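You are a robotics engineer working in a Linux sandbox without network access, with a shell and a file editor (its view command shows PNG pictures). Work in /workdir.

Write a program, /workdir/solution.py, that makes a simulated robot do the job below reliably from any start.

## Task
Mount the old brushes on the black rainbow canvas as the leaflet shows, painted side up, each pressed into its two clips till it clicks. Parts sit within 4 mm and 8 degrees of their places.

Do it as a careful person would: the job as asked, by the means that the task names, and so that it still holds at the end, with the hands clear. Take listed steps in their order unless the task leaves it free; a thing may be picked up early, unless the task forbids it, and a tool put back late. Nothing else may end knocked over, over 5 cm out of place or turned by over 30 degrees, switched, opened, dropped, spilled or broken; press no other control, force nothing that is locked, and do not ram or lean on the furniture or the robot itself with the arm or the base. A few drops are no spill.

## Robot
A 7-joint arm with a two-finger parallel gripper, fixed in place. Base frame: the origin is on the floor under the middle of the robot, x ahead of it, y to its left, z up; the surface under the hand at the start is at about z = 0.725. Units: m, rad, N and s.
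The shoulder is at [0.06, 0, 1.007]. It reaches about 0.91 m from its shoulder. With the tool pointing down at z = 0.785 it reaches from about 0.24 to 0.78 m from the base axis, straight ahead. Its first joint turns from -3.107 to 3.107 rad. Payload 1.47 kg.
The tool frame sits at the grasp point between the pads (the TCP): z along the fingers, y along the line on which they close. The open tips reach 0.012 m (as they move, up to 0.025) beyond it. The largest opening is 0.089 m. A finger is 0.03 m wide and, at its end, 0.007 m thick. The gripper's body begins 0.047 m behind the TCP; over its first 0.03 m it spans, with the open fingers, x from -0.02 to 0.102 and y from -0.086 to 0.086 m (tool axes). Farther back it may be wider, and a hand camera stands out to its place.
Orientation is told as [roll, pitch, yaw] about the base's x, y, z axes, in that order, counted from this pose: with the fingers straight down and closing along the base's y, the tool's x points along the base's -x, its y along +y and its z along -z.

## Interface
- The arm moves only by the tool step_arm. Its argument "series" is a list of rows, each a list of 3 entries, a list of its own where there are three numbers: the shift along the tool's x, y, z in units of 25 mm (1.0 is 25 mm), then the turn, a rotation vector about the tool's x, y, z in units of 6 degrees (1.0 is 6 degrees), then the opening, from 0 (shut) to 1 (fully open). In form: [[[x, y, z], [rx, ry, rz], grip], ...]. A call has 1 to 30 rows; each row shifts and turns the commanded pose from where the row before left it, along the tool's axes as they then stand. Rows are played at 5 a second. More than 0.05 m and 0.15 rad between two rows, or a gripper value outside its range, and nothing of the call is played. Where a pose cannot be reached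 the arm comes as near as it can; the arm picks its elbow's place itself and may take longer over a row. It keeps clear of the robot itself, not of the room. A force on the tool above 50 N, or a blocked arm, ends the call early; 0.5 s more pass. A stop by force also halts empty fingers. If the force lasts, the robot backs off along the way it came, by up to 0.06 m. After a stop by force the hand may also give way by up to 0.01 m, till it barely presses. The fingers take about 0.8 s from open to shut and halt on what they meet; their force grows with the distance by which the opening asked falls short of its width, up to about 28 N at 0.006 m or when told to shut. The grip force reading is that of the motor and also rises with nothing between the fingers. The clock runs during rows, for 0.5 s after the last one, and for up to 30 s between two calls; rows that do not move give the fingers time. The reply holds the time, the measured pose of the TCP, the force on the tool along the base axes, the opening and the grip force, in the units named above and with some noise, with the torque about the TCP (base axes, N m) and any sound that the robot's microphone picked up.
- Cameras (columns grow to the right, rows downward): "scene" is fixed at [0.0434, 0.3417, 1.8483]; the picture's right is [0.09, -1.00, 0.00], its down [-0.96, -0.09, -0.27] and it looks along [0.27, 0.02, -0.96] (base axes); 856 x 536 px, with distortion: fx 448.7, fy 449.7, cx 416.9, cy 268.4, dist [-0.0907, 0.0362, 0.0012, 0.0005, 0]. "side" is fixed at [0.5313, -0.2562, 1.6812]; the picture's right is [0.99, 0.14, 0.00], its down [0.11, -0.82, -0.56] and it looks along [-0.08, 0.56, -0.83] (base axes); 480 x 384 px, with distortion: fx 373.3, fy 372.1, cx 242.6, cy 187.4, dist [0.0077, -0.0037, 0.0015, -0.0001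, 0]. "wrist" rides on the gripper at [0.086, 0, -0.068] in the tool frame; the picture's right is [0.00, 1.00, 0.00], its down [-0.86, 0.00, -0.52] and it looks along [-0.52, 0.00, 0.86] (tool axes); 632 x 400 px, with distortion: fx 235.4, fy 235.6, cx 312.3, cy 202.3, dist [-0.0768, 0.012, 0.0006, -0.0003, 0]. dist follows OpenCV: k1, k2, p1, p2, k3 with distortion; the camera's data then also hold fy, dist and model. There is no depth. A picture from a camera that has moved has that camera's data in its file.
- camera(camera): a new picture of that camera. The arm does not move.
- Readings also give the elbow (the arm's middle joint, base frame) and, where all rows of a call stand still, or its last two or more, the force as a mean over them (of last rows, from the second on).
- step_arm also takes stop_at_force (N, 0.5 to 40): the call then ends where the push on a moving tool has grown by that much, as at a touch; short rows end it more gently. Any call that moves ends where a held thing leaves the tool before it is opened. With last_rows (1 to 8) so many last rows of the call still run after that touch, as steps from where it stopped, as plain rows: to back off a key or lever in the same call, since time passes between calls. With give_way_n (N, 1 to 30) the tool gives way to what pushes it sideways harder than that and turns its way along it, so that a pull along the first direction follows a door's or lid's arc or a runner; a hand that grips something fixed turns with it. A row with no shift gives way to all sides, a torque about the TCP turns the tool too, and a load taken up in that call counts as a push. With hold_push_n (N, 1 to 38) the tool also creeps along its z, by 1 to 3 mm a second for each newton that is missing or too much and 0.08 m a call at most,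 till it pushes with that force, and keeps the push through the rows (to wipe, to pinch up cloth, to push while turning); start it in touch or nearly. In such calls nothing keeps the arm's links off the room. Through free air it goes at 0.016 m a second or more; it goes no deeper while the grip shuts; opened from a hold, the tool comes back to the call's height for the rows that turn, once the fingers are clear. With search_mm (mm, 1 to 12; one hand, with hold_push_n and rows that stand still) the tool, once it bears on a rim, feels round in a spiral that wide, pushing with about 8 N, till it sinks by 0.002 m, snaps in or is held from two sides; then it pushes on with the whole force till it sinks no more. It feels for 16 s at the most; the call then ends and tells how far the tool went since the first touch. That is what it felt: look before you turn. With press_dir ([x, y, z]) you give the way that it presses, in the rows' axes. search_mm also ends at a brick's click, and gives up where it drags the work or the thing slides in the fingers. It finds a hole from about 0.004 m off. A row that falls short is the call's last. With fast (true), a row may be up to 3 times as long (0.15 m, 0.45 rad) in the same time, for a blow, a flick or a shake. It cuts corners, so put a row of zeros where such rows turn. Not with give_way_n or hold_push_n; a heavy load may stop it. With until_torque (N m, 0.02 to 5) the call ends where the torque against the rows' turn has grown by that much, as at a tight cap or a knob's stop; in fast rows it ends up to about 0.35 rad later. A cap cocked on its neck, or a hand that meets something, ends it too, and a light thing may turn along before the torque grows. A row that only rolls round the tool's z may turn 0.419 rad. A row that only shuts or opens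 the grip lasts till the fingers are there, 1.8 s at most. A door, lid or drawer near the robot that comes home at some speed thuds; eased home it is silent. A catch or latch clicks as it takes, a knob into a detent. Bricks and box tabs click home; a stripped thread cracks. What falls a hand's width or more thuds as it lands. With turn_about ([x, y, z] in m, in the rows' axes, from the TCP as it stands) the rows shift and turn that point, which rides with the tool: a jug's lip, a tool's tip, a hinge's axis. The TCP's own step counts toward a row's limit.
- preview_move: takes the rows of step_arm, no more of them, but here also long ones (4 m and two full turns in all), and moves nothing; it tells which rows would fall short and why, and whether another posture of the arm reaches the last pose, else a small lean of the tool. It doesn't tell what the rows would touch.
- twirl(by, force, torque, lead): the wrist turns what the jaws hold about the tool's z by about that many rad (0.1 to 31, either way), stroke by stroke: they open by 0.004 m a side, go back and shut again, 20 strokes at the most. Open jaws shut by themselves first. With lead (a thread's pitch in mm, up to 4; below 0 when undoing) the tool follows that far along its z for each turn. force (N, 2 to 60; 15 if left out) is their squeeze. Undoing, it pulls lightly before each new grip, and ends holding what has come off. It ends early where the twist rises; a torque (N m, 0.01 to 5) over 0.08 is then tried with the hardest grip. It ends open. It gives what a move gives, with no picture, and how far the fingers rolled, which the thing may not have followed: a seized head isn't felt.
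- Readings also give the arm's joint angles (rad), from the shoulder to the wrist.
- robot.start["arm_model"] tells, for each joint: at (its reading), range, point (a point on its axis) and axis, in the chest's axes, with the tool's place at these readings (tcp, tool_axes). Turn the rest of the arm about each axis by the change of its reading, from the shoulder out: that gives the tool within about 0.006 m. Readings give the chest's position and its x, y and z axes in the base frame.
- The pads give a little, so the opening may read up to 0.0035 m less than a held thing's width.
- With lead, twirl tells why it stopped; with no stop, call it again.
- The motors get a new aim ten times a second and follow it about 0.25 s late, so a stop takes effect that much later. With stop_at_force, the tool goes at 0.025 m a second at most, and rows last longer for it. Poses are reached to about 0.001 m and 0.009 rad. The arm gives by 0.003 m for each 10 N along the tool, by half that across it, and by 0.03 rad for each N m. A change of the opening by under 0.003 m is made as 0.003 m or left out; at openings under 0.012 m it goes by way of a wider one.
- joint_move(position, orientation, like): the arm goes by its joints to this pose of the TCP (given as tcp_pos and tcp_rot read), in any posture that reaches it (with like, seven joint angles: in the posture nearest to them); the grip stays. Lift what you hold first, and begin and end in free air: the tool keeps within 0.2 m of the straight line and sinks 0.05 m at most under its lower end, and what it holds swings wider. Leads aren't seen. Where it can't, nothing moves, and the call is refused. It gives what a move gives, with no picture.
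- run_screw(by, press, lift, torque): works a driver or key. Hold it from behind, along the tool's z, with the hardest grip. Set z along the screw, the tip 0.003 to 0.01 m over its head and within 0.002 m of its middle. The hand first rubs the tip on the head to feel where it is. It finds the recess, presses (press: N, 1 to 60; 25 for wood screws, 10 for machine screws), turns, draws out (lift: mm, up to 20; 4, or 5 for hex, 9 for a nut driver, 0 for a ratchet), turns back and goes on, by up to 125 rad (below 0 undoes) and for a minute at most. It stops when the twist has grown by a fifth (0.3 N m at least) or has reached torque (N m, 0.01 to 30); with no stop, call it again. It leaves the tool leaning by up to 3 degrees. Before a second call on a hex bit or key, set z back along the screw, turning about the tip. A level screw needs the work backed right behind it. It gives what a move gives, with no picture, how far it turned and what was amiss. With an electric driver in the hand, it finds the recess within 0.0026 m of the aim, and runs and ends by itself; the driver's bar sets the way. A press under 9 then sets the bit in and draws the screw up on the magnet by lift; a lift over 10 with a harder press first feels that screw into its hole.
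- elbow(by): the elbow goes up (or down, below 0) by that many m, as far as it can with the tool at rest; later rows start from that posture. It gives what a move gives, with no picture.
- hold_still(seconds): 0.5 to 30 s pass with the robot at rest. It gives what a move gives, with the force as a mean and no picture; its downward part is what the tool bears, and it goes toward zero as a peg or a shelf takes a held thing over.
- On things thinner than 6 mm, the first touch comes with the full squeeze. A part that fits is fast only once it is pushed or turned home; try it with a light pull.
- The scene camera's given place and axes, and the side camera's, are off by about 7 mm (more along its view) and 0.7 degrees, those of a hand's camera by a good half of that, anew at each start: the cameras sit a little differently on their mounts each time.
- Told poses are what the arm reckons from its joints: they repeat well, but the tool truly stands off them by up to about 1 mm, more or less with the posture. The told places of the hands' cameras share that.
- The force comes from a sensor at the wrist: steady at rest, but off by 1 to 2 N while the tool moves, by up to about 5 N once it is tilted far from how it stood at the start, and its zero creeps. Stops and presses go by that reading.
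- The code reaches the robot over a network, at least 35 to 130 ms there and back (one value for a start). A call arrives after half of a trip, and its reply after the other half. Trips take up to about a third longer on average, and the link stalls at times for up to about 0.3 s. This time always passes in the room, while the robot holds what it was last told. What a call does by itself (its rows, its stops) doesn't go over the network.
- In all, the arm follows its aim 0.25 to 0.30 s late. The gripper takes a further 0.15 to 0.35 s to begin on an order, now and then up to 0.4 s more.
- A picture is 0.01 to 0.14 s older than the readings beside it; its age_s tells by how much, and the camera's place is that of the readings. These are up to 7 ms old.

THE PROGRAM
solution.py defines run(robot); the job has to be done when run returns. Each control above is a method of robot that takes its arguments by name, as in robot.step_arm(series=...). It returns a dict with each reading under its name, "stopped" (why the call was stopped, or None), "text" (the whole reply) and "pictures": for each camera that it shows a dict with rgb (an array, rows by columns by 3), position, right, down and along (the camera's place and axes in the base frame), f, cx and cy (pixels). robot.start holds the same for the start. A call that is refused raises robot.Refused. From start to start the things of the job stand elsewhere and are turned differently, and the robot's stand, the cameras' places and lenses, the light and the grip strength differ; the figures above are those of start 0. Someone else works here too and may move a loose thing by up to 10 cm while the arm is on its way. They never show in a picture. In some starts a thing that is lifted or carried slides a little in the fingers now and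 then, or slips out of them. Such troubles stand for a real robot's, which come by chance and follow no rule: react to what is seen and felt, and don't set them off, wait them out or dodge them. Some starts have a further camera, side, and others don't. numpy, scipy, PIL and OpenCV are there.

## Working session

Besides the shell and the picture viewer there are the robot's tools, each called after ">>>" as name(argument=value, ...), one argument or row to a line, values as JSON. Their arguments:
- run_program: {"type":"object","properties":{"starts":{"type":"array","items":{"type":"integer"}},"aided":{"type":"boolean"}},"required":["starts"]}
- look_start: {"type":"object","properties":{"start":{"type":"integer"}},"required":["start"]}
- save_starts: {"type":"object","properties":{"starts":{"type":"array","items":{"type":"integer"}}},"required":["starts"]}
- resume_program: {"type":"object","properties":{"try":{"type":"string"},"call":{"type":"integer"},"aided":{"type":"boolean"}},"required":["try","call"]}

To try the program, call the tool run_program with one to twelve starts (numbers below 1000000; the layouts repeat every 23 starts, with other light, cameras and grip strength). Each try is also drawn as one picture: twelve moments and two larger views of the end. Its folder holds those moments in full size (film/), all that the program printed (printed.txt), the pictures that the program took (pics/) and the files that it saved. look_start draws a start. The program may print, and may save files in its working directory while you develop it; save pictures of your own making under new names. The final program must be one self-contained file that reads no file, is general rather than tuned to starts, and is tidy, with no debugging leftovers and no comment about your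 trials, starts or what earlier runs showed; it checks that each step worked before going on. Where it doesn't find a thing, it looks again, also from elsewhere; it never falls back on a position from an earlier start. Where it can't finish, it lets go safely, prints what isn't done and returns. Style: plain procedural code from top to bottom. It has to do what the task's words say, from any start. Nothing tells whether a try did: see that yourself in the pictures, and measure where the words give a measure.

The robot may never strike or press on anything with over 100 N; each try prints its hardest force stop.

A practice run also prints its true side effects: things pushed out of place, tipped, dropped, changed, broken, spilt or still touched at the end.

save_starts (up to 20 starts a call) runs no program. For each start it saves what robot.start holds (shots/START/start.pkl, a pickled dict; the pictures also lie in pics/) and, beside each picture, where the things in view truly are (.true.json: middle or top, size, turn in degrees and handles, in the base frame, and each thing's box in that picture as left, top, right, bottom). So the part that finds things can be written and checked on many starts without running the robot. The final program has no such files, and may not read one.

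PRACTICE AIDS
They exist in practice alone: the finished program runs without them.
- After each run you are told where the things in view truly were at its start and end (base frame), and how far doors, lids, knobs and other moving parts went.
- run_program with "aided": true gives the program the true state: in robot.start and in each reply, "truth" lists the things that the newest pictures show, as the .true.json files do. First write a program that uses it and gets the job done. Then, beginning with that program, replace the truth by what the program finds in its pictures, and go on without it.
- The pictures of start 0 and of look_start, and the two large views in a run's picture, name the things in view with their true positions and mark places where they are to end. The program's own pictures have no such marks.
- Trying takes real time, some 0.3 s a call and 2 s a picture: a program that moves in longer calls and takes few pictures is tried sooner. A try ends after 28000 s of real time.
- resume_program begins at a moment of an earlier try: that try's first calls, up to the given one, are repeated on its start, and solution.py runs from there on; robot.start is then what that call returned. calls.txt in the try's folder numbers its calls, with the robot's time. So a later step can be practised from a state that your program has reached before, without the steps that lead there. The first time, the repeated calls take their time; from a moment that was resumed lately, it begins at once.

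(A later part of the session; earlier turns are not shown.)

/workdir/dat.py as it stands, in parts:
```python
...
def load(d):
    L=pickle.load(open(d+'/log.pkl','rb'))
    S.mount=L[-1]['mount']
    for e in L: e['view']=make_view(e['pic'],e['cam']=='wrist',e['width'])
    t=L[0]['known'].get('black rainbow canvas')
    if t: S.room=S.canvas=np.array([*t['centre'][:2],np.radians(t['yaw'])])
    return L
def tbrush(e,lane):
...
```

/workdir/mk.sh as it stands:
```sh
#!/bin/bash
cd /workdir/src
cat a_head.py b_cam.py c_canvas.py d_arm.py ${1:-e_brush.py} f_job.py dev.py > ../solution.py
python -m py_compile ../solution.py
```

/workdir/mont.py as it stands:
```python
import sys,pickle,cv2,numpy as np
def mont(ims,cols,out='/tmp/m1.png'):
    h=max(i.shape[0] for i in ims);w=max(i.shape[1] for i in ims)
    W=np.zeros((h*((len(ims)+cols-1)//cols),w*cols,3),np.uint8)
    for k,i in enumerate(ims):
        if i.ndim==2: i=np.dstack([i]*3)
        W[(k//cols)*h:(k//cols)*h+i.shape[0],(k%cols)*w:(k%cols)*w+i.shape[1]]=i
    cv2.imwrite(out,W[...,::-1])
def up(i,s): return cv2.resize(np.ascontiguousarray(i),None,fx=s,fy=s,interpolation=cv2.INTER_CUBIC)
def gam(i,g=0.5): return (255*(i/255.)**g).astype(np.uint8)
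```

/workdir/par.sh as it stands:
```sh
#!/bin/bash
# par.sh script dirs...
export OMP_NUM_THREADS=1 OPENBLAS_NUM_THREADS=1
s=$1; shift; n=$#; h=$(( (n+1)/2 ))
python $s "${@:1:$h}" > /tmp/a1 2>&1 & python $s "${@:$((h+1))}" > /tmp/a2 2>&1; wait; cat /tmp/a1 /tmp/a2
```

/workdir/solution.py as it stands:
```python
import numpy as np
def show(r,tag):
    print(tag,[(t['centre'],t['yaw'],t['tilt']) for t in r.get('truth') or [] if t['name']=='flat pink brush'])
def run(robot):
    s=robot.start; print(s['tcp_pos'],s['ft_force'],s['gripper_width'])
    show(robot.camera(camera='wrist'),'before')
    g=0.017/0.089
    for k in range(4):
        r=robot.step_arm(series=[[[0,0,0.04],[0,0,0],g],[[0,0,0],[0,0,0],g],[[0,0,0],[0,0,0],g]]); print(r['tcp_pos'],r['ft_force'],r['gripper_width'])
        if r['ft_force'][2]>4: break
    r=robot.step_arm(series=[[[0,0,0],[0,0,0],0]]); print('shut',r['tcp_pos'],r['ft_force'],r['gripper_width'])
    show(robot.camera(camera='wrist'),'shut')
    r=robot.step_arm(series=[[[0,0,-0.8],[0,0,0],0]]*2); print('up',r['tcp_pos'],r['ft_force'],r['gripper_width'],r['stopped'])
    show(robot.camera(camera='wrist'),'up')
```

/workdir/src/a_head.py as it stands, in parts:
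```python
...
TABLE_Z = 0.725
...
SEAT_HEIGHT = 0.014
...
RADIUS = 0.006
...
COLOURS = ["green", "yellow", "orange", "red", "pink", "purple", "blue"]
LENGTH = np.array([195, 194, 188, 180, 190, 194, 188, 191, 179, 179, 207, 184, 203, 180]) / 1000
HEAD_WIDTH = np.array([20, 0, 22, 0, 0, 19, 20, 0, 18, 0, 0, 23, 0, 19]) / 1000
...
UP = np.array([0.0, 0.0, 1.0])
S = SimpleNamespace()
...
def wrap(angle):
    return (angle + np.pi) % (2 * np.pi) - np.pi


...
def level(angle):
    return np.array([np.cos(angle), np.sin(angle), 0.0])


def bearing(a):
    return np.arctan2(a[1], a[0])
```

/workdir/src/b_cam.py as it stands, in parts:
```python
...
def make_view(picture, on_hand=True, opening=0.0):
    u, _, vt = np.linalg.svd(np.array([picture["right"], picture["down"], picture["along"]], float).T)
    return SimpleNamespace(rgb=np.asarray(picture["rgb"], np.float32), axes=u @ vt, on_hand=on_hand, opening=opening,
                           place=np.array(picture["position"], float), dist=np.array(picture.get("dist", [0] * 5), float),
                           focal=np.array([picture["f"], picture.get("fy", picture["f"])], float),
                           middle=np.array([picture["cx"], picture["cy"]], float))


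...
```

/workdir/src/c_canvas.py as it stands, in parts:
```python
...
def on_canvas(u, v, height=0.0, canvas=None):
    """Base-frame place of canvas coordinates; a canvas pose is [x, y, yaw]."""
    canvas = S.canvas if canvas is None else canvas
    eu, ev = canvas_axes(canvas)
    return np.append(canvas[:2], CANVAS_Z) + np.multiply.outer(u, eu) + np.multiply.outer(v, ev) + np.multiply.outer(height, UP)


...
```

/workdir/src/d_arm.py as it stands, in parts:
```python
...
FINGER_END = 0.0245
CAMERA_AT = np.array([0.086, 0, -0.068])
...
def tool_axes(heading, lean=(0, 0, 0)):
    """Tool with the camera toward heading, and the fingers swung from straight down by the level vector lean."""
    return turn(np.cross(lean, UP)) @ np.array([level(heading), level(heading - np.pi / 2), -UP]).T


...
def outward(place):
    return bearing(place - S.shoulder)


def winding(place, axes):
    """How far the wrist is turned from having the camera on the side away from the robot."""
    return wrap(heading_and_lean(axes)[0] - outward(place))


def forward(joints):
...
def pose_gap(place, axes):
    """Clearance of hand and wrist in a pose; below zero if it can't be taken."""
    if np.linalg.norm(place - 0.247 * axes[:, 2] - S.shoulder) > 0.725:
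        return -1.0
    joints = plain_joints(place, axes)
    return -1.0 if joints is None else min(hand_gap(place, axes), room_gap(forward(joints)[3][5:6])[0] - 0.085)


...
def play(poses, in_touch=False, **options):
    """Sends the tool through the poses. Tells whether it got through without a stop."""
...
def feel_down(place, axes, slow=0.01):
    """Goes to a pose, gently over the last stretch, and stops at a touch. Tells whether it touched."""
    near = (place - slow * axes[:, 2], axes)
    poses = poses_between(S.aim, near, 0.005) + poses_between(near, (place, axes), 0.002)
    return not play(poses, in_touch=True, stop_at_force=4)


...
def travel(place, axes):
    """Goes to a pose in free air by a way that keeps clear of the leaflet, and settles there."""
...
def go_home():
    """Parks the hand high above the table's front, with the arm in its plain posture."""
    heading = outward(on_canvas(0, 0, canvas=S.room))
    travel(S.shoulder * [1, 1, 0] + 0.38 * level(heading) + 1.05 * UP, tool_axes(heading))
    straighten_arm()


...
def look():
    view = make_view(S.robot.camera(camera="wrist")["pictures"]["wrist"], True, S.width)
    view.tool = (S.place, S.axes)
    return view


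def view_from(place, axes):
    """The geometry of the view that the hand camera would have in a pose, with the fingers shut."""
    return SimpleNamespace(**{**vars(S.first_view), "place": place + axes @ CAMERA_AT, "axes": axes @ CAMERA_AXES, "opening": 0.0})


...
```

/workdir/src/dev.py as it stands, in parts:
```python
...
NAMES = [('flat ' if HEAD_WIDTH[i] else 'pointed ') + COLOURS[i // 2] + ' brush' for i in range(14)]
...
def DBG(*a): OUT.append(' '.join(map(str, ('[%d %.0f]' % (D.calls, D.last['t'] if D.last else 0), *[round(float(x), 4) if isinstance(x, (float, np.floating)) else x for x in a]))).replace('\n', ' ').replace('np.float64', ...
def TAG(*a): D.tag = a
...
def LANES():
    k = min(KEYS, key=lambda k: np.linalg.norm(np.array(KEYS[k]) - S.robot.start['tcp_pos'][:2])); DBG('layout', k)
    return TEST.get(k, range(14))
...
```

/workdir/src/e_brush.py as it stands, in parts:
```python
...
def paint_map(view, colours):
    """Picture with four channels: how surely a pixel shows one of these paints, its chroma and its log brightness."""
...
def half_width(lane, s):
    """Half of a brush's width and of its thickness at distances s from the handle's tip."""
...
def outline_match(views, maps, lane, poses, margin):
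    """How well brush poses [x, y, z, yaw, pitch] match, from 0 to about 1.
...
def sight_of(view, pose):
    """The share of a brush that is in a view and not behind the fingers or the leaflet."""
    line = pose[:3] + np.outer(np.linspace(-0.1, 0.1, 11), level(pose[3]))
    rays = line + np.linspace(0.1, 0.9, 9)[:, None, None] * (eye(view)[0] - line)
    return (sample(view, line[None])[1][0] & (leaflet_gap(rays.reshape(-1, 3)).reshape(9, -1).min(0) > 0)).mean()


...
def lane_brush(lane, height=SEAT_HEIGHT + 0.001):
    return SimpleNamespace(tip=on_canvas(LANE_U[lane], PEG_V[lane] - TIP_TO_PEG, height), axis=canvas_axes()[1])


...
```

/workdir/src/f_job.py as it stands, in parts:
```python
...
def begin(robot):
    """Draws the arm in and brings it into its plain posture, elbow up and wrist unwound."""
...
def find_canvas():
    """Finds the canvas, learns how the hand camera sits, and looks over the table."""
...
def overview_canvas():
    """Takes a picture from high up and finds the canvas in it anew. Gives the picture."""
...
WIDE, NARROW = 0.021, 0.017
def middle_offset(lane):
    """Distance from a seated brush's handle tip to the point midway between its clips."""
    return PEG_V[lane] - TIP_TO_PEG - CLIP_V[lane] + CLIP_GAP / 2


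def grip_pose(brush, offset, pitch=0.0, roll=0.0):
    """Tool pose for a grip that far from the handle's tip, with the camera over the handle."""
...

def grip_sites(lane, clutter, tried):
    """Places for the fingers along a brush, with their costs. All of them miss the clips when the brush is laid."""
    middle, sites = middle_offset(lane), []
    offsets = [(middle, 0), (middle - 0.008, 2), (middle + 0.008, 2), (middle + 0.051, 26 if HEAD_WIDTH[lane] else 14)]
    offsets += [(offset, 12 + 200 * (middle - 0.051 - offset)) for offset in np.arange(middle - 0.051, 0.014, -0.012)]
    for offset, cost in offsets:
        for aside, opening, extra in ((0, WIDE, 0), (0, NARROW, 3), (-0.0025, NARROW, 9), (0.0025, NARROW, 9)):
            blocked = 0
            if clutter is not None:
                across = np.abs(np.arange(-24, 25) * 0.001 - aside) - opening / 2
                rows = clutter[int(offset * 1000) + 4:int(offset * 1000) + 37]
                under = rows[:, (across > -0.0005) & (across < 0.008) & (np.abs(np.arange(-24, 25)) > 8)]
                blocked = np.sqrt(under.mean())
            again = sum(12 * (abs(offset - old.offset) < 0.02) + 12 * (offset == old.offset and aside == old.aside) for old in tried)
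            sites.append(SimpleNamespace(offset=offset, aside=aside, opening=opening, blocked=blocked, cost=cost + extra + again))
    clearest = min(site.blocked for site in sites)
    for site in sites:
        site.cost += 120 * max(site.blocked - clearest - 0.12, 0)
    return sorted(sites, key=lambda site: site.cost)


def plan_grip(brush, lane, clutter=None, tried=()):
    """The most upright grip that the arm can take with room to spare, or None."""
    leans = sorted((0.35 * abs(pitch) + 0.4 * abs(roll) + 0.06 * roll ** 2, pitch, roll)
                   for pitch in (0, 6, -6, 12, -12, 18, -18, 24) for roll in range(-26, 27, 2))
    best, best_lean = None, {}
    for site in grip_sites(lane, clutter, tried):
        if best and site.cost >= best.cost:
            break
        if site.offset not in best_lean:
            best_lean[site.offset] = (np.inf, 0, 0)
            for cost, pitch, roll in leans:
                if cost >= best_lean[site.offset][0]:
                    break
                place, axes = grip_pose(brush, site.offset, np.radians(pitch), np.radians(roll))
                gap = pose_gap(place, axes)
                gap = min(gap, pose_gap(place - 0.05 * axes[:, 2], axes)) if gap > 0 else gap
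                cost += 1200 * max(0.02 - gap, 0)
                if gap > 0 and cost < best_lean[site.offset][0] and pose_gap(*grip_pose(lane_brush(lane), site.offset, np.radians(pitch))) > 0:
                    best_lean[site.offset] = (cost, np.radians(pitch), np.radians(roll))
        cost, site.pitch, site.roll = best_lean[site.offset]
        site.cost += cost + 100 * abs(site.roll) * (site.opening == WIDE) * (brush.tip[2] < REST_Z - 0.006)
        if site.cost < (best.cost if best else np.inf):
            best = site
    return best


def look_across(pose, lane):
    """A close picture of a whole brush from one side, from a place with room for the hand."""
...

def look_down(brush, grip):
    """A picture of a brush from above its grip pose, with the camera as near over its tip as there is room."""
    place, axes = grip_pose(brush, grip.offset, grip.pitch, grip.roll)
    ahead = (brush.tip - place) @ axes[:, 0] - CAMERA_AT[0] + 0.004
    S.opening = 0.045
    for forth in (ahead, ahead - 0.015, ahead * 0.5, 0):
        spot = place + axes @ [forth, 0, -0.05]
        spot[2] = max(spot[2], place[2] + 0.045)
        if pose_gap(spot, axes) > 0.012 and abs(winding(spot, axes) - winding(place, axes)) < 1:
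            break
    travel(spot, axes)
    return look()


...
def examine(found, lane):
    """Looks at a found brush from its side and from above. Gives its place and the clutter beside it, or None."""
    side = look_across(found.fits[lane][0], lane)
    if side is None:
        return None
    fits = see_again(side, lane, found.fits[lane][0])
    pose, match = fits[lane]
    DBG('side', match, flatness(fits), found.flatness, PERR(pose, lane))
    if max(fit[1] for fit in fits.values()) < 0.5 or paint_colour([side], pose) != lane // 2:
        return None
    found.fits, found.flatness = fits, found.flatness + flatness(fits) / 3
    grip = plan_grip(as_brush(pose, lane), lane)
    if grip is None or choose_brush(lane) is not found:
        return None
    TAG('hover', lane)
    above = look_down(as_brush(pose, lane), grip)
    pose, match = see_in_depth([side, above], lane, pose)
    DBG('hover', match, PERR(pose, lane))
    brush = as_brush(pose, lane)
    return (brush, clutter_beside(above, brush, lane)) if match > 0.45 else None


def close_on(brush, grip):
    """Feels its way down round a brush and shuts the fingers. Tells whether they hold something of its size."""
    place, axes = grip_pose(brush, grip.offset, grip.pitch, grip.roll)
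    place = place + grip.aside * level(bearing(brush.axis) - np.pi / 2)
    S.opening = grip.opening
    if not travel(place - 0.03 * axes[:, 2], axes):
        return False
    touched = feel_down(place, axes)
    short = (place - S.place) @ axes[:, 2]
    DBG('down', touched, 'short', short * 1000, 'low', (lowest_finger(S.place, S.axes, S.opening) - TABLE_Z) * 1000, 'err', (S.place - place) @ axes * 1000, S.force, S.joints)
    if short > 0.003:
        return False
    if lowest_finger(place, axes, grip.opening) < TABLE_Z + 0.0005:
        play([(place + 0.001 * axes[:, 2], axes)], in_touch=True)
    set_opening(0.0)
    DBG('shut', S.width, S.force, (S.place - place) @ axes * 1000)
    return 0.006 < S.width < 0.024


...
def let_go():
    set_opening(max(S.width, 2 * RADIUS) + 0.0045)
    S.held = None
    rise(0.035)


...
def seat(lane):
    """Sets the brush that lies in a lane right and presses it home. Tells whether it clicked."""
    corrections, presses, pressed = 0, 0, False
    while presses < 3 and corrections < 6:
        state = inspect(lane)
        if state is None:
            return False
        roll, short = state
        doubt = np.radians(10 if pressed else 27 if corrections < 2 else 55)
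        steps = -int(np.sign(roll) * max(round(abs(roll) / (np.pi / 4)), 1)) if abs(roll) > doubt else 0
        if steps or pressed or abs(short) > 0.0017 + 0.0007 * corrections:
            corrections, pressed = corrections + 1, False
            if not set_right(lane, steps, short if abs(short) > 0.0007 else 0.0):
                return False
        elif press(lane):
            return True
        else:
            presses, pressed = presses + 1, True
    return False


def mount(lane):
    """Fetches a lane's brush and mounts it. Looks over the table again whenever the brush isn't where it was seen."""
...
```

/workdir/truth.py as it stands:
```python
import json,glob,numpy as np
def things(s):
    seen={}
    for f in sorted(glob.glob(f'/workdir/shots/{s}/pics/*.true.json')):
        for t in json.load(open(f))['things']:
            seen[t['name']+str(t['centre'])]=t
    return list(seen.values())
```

```bash
cd /workdir && ./mk.sh && cat v22.py && python - <<'E'
import pickle,numpy as np
from solution import *
st=pickle.load(open('shots/4/start.pkl','rb'))
print(st['arm_model'])
S.model = {key: np.array(st["arm_model"][key], float) for key in ("at", "point", "axis", "tcp", "tool_axes")}
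S.model["axis"] /= np.linalg.norm(S.model["axis"], axis=1, keepdims=True)
S.chest=np.array(st['chest position']);S.shoulder=S.chest+S.model['point'][1]
for j4 in (0,0.1,0.2,0.3,0.4,0.5,0.55,0.6,0.62,0.7,0.8):
    p,a,ax,pts=forward(np.array([0,0.5,0,j4,0,0.9,0]))
    print(j4,np.linalg.norm(pts[5]-S.shoulder).round(4),np.linalg.norm(p-0.247*a[:,2]-S.shoulder).round(4),(pts[5]-p)@a)
E
grep -h "OFF" runs/01[0-3]_*/dbg.txt | cut -c1-160 | head -20
```

```text
from dat import *
from truth import things
import pickle
for s in range(23):
    st=pickle.load(open(f'shots/{s}/start.pkl','rb'));T={}
    for t in things(s): T[t['name']]=t
    S.model={key:np.array(st["arm_model"][key],float) for key in ("at","point","axis","tcp","tool_axes")};S.model["axis"]/=np.linalg.norm(S.model["axis"],axis=1,keepdims=True)
    S.chest=np.array(st["chest position"],float);S.shoulder=S.chest+S.model["point"][1];S.held=None
    c=T['black rainbow canvas'];S.room=S.canvas=np.array([*c['centre'][:2],np.radians(c['yaw'])])
    lf=[t for n,t in T.items() if 'leaflet' in n]
    S.leaflet=np.append(on_canvas(0,0.17)[:2],S.canvas[2])
    out=[]
    for k in range(14):
        if NAMES[k] not in T: out.append('%d?'%k);continue
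        b=tbrush({'known':T},k);mid=b.tip-b.axis*middle_offset(k);r=np.linalg.norm((mid-S.shoulder)[:2])
        if r<0.70: continue
        res=[]
        for off in (0.025,middle_offset(k),LENGTH[k]-0.03):
            best=None
            for roll in sorted(range(-36,37,2),key=abs):
                for pitch in (0,6,-6,12,-12,18,-18,24,30):
                    if pose_gap(*grip_pose(b,SimpleNamespace(offset=off,pitch=np.radians(pitch),roll=np.radians(roll))))>0.003: best=(roll,pitch);break
                if best: break
            res.append(best)
        if res[1] is None or abs(res[1][0])>8: out.append('%d: r%.2f z%.3f a%d %s'%(k,r,mid[2],np.degrees(wrap(bearing(b.axis)-outward(mid))),res))
    print(s,'; '.join(out),flush=True)
{'at': [0.72117, 0.03107, 0.02862, 1.79821, -0.00017, 1.31406, -2.39023], 'range': [[-3.05433, 3.05433], [-2.02458, 2.05949], [-3.05433, 3.05433], [-0.05236, 3.15905], [-3.05433, 3.05433], [-1.65806, 3.10669], [-3.05433, 3.05433]], 'point': [[0.06, 0.0, 0.0], [0.06, 0.0, 0.0], [0.0668, 0.006, 0.2929], [0.1052, 0.0418, 0.2912], [0.3621, 0.2809, 0.2786], [0.3621, 0.2809, 0.2786], [0.4175, 0.3327, 0.1815]], 'axis': [[0.0, 0.0, 1.0], [-0.6602, 0.7511, 0.0], [0.0233, 0.0205, 0.9995], [-0.6815, 0.7319, 0.0009], [0.7074, 0.659, -0.2556], [-0.6815, 0.7318, 0.0007], [-0.0018, -0.0006, -1.0]], 'slides': [False, False, False, False, False, False, False], 'tcp': [0.4172, 0.3326, 0.0317], 'tool_axes': [[-1.0, 0.0016, 0.0018], [0.0016, 1.0, -0.0006], [-0.0018, -0.0006, -1.0]]}
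0 0.636 0.6987 [-0.076  0.    -0.247]
0.1 0.6416 0.7061 [-0.076  0.    -0.247]
0.2 0.6456 0.7118 [-0.076  0.    -0.247]
0.3 0.648 0.7158 [-0.076  0.    -0.247]
0.4 0.6488 0.718 [-0.076  0.    -0.247]
0.5 0.648 0.7185 [-0.076  0.    -0.247]
0.55 0.647 0.7181 [-0.076  0.    -0.247]
0.6 0.6456 0.7173 [-0.076  0.    -0.247]
0.62 0.6449 0.7168 [-0.076  0.    -0.247]
0.7 0.6416 0.7143 [-0.076  0.    -0.247]
0.8 0.636 0.7096 [-0.076  0.    -0.247]
```

```bash
cd /workdir && cat > solution.py <<'E'
import numpy as np
def show(r,tag):
    print(tag,[(t['centre'],t['yaw'],t['tilt']) for t in r.get('truth') or [] if t['name']=='flat pink brush'])
def run(robot):
    s=robot.start; print(s['tcp_pos'],s['ft_force'],s['gripper_width'])
    def st(z,g,tag,y=0):
        r=robot.step_arm(series=[[[0,y/25,z/25],[0,0,0],g/89]]+[[[0,0,0],[0,0,0],g/89]]*(2 if z else 0)); print(tag,r['tcp_pos'],r['tcp_rot'],r['ft_force'],r['gripper_width'],r['grip_force'],r['stopped']); return r
    st(0.01,17,'still')
    for k in range(5):
        r=st(1.2,17,'down')
        if r['ft_force'][2]>4: break
    show(robot.camera(camera='wrist'),'down')
    st(0,14,'14')
    show(robot.camera(camera='wrist'),'14')
    st(0,0,'shut')
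    show(robot.camera(camera='wrist'),'shut')
    st(-20,0,'up');st(-20,0,'up')
    show(robot.camera(camera='wrist'),'up')
E
```

```text
(no output)
```

>>> resume_program(
  try="013_start4",
  call=25,
  aided=true,
)

```text
start 4: the program ran to its end; ended at 69 s after 13 calls; force stops 0; side effects: none; picture: runs/015_start4/film.png
truly, at the start (base frame, m): black rainbow canvas middle [0.431, 0.256, 0.744], turned -47.0 degrees; flat green brush middle [0.138, 0.458, 0.749], turned 45.0 degrees; pointed green brush middle [0.206, 0.52, 0.749], turned 45.0 degrees; flat yellow brush middle [0.062, 0.451, 0.745], turned 44.0 degrees; pointed yellow brush middle [0.639, -0.011, 0.749], turned -139.0 degrees; pointed orange brush middle [0.782, 0.106, 0.749], turned -139.0 degrees; flat orange brush middle [0.269, 0.587, 0.749], turned 45.0 degrees; flat red brush middle [0.238, 0.553, 0.749], turned 45.0 degrees; pointed red brush middle [0.175, 0.486, 0.749], turned 45.0 degrees; flat pink brush middle [0.856, 0.144, 0.731], turned -150.0 degrees; pointed pink brush middle [0.535, -0.09, 0.731], turned 33.0 degrees; pointed purple brush middle [0.718, 0.039, 0.749], turned -139.0 degrees; flat purple brush middle [0.678, 0.015, 0.749], turned -139.0 degrees; pointed blue brush middle [0.328, 0.709, 0.731], turned -65.0 degrees; flat blue brush middle [0.64, -0.082, 0.746], turned 44.0 degrees; brush picture leaflet middle [0.599, 0.463, 0.858], turned -44.0 degrees
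truly, at the end (base frame, m): black rainbow canvas middle [0.431, 0.256, 0.744], turned -47.0 degrees; flat green brush middle [0.138, 0.458, 0.749], turned 45.0 degrees; pointed green brush middle [0.206, 0.52, 0.749], turned 45.0 degrees; flat yellow brush middle [0.062, 0.451, 0.745], turned 44.0 degrees; pointed yellow brush middle [0.639, -0.011, 0.749], turned -139.0 degrees; pointed orange brush middle [0.782, 0.106, 0.749], turned -139.0 degrees; flat orange brush middle [0.269, 0.587, 0.749], turned 45.0 degrees; flat red brush middle [0.238, 0.553, 0.749], turned 45.0 degrees; pointed red brush middle [0.175, 0.486, 0.749], turned 45.0 degrees; flat pink brush middle [0.86, 0.145, 0.731], turned -152.0 degrees; pointed pink brush middle [0.535, -0.09, 0.731], turned 33.0 degrees; pointed purple brush middle [0.718, 0.039, 0.749], turned -139.0 degrees; flat purple brush middle [0.678, 0.015, 0.749], turned -139.0 degrees; pointed blue brush middle [0.328, 0.709, 0.731], turned -65.0 degrees; flat blue brush middle [0.64, -0.082, 0.746], turned 44.0 degrees; brush rest middle [0.682, 0.01, 0.735], turned -49.0 degrees
[0.8454, 0.146, 0.7552] [-0.1, 0.3, -0.7] 0.0168
still [0.8455, 0.1459, 0.7552] [-0.321, 0.197, 2.02] [-0.2, 0.3, -1.0] 0.0168 0.0 None
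down [0.8455, 0.1459, 0.7552] [-0.321, 0.197, 2.02] [-0.3, 0.1, 0.7] 0.0168 0.0 None
down [0.8456, 0.1459, 0.7552] [-0.321, 0.195, 2.019] [-1.2, 0.0, 2.1] 0.0168 0.1 None
down [0.8465, 0.1459, 0.7552] [-0.321, 0.195, 2.021] [-2.4, -0.3, 3.3] 0.0168 0.4 None
down [0.8465, 0.1459, 0.7552] [-0.321, 0.195, 2.021] [-3.0, -0.4, 4.5] 0.0168 0.5 None
down [([0.856, 0.144, 0.731], -150.0, 0)]
14 [0.8469, 0.1459, 0.7547] [-0.323, 0.194, 2.021] [-2.6, -0.5, 4.8] 0.014 0.3 None
14 [([0.857, 0.144, 0.731], -151.0, 0)]
shut [0.8477, 0.1467, 0.7567] [-0.328, 0.194, 2.021] [-4.0, -0.1, 6.6] 0.0105 27.4 None
shut [([0.859, 0.145, 0.731], -152.0, 6)]
up [0.8399, 0.1454, 0.7695] [-0.323, 0.196, 2.021] [-0.3, 0.2, -0.5] 0.0 22.6 stopped in row 3: the held thing left the tool; the commanded pose is now the measured one
up [0.8323, 0.146, 0.788] [-0.323, 0.194, 2.021] [-0.1, 0.3, -0.9] 0.0 22.7 None
up [([0.86, 0.145, 0.731], -152.0, 0)]
```

```bash
cd /workdir && python - <<'E'
p='/workdir/src/f_job.py';s=open(p).read()

# ---- bite model
old=s[s.index("def grip_sites("):s.index("def grip_sites(")]
s=s.replace('''def grip_sites(lane, clutter, tried):''','''def bite(lane, offset, pitch, roll):
    """How far the upper finger of a leaning hand reaches down the side of a brush that lies on the table."""
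    from_corner = np.linspace(0.002, 0.03, 15)
    wide, thick = half_width(lane, offset + np.copysign(1, pitch) * (0.015 - from_corner))
    edge = from_corner * abs(np.sin(pitch)) + (0.008 + 2 * wide) * abs(np.sin(roll))
    return (RADIUS + 0.414 * thick - edge)[wide > wide.max() - 0.0003].max()


def grip_sites(lane, clutter, tried):''')
old=s[s.index("def plan_grip("):s.index("def look_down(")]
new='''def lean_for(brush, lane, offset):
    """The least lean with which the arm can grip a brush at an offset and lay it in its lane: cost, pitch and roll."""
    leans = [(20 * abs(pitch) + 35 * abs(roll), pitch, roll)
             for pitch in np.radians([0, 6, -6, 12, -12, 18, -18, 24]) for roll in np.radians(np.arange(-26, 27, 2))]
    if (brush.tip - brush.axis * offset)[2] < TABLE_Z + RADIUS + 0.003:
        leans = [(cost + 1.5e6 * max(0.0055 - bite(lane, offset, *lean), 0) ** 2, *lean) for cost, *lean in leans if bite(lane, offset, *lean) > 0]
    best = (np.inf, 0.0, 0.0)
    for cost, pitch, roll in sorted(leans):
        if cost >= best[0]:
            break
        place, axes = grip_pose(brush, offset, pitch, roll)
        gap = pose_gap(place, axes)
        gap = min(gap, pose_gap(place - 0.05 * axes[:, 2], axes)) if gap > 0 else gap
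        cost += 1200 * max(0.02 - gap, 0)
        if gap > 0 and cost < best[0] and pose_gap(*grip_pose(lane_brush(lane), offset, pitch)) > 0:
            best = (cost, pitch, roll)
    return best


def plan_grip(brush, lane, clutter=None, tried=()):
    """The most upright grip that the arm can take with room to spare, or None."""
    best, leans = None, {}
    for site in grip_sites(lane, clutter, tried):
        if best and site.cost >= best.cost:
            break
        if site.offset not in leans:
            leans[site.offset] = lean_for(brush, lane, site.offset)
        cost, site.pitch, site.roll = leans[site.offset]
        site.cost += cost + 100 * abs(site.roll) * (site.opening == WIDE) * (brush.tip[2] < REST_Z - 0.006)
        if site.cost < (best.cost if best else np.inf):
            best = site
    return best


def side_view_pose(pose):
    """A tool pose with room for the hand from which the camera sees a whole brush from one side, or None."""
    options, across = [], level(pose[3] + np.pi / 2)
    for spin in (0, 0.6, -0.6, 1.57, -1.57, 2.5, -2.5, 3.14):
        ahead = level(pose[3] + spin)
        for height, lean, forth in ((0.17, 0, 0.08), (0.17, 0.3, 0.06), (0.22, 0, 0.08), (0.22, 0.3, 0.04), (0.2, 0.6, 0),
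                                    (0.2, 0.7, -0.07), (0.2, 0.9, -0.14)):
            axes = tool_axes(pose[3] + spin, lean * ahead)
            for aside in (0.1, -0.1, 0.07, -0.07, 0.15, -0.15):
                place = pose[:3] + forth * np.cos(spin) * level(pose[3]) + aside * across + height * UP - axes @ CAMERA_AT
                far, hidden = np.linalg.norm((place - S.shoulder)[:2]), 1 - sight_of(view_from(place, axes), pose)
                cost = 0.4 * abs(spin) + lean + 8 * height + 12 * abs(abs(aside) - 0.1) + 2 * abs(far - 0.45) + 8 * hidden
                options.append((cost + (abs(winding(place, axes)) > 2.8), len(options), place, axes))
    return next(((place, axes) for _, _, place, axes in sorted(options) if pose_gap(place, axes) > 0.025), None)


'''
s=s.replace(old,new)
s=s.replace('''    side = look_across(found.fits[lane][0], lane)
    if side is None:
        return None
''','''    spot = side_view_pose(found.fits[lane][0])
    if spot is None:
        return None
    S.opening = 0.0
    travel(*spot)
    TAG('side', lane)
    side = look()
''')
s=s.replace("play([(place + 0.001 * axes[:, 2], axes)], in_touch=True)","play([(place + 0.0025 * axes[:, 2], axes)], in_touch=True)")
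s=s.replace("    touched = feel_down(place, axes)\n    short","    feel_down(place, axes)\n    short").replace("DBG('down', touched, ","DBG('down', ")
s=s.replace("doubt = np.radians(10 if pressed else 27 if corrections < 2 else 55)","doubt = np.radians(10 if pressed else (20, 27, 27, 55, 55, 55)[corrections])")
open(p,'w').write(s)
E
./mk.sh
cat > v24.py <<'E'
from dat import *
from truth import things
import pickle,time
rng=np.random.default_rng(0)
for s in map(int,sys.argv[1:]):
    st=pickle.load(open(f'shots/{s}/start.pkl','rb'));T={}
    for t in things(s): T[t['name']]=t
    S.model={key:np.array(st["arm_model"][key],float) for key in ("at","point","axis","tcp","tool_axes")};S.model["axis"]/=np.linalg.norm(S.model["axis"],axis=1,keepdims=True)
    S.chest=np.array(st["chest position"],float);S.shoulder=S.chest+S.model["point"][1];S.held=None;S.mount=np.zeros(6)
    S.first_view=make_view(st['pictures']['wrist'])
    c=T['black rainbow canvas'];S.room=S.canvas=np.array([*c['centre'][:2],np.radians(c['yaw'])])
    lf=[t for n,t in T.items() if 'leaflet' in n]
    S.leaflet=np.append(on_canvas(0,0.17)[:2],S.canvas[2])
    if lf:
        y=np.radians(lf[0]['yaw']); S.leaflet=np.append(np.array(lf[0]['centre'][:2])-0.096*level(y+np.pi/2)[:2],y)
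    out=[];t0=time.time()
    for k in range(14):
        if NAMES[k] not in T: out.append('%d?'%k);continue
        b=tbrush({'known':T},k);mid=b.tip-b.axis*LENGTH[k]/2;r=np.linalg.norm((mid-S.shoulder)[:2])
        pose=np.array([*mid,bearing(b.axis),np.arcsin(b.axis[2])])
        sp=side_view_pose(pose)
        if sp is None: out.append('%d NOVIEW'%k)
        else:
            si=sight_of(view_from(*sp),pose);dist=np.linalg.norm(view_from(*sp).place-mid)
            if si<0.95 or dist>0.27: out.append('%d view %.2f d%.2f'%(k,si,dist))
        g=plan_grip(b,k)
        if g is None: out.append('%d NOGRIP r%.2f'%(k,r))
        elif g.cost>10: out.append('%d: r%.2f a%d off%d(%+d) p%d r%d b%.1f c%d'%(k,r,np.degrees(wrap(bearing(b.axis)-outward(mid))),g.offset*1000,round((g.offset-middle_offset(k))*1000),round(np.degrees(g.pitch)),round(np.degrees(g.roll)),bite(k,g.offset,g.pitch,g.roll)*1000,g.cost))
    print(s,'; '.join(out),'%.0fs'%(time.time()-t0),flush=True)
E
./par.sh v24.py $(seq 0 22)
```

```text
0 10: r0.77 a98 off108(+0) p-6 r-10 b4.8 c11 1s
1 4: r0.74 a-3 off141(+51) p6 r0 b8.2 c16 2s
2 10: r0.79 a140 off100(-8) p-12 r-10 b4.6 c20 2s
3  1s
4 8: r0.81 a-70 off83(+0) p12 r20 b1.2 c53 1s
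5  1s
6  1s
7  1s
8 4: r0.78 a-55 off98(+8) p6 r12 b4.1 c17 2s
9 4: r0.81 a-72 off141(+51) p0 r18 b2.4 c48 1s
10 12: r0.69 a-113 off111(+8) p12 r2 b7.3 c10 1s
11 8: r0.78 a-87 off83(+0) p0 r14 b3.6 c17 1s
12 4: r0.79 a167 off82(-8) p-18 r-10 b4.4 c14 1s
13 4: r0.78 a-73 off90(+0) p6 r12 b4.1 c15; 5: r0.82 a-118 off97(+0) p-12 r20 b1.2 c55 2s
14  1s
15  1s
16 4: r0.79 a-57 off141(+51) p6 r10 b4.8 c25; 10: r0.78 a126 off108(+0) p-6 r-12 b4.1 c15 2s
17  1s
18 12: r0.81 a122 off52(-51) p-6 r-14 b3.5 c31 1s
19 5: r0.79 a11 off148(+51) p6 r0 b6.9 c28 2s
20  1s
21  1s
22  1s
```

```bash
cd /workdir && python - <<'E'
p='/workdir/src/f_job.py';s=open(p).read()
old=s[s.index("def run(robot):"):]
new='''def seen_mounted(view, lane):
    """Tells whether a picture shows a brush of the lane's colour in the lane's clips."""
    brush = lane_brush(lane, SEAT_HEIGHT)
    pose = np.array([*(brush.tip - brush.axis * LENGTH[lane] / 2), bearing(brush.axis), 0])
    match = outline_match([view], [paint_map(view, [lane // 2])], lane, pose[None], 0.003)[0]
    DBG('final', lane, match)
    return match > 0.0


def put_down():
    """Sets what the fingers hold down gently on whatever is below, and lets go."""
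    if S.held is not None:
        feel_down(np.append(S.aim[0][:2], TABLE_Z + FINGER_END + 0.002), S.aim[1])
        let_go()


def mount_all():
    """Goes through the lanes in the leaflet's order, checks them in a picture and returns to those that are left."""
    for _ in range(2):
        for lane in LANES():
            if lane not in S.mounted and mount(lane):
                S.mounted.append(lane)
            DBG('LANE', lane, lane in S.mounted)
        TAG('end', -1)
        view = overview_canvas()
        S.mounted = [lane for lane in S.mounted if seen_mounted(view, lane)]
        if len(S.mounted) == len(LANES()):
            break


def run(robot):
    try:
        begin(robot)
        if find_canvas():
            mount_all()
            go_home()
        else:
            print("The canvas was not found.")
    except robot.Refused as refusal:
        print("The robot refused a move:", refusal)
        S.aim = (S.place, S.axes)
        put_down()
    for lane in range(14):
        if lane not in S.mounted:
            print("Not done: the", "flat" if HEAD_WIDTH[lane] else "pointed", COLOURS[lane // 2], "brush is not in its clips.")
'''
s=s.replace(old,new)
open(p,'w').write(s)
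p='/workdir/src/dev.py';s=open(p).read()
s=s.replace("; DBG('layout', k)","")
import re
s=re.sub(r"TEST = \{.*\}","TEST = {}",s)
open(p,'w').write(s)
E
./mk.sh
```

```text
(no output)
```

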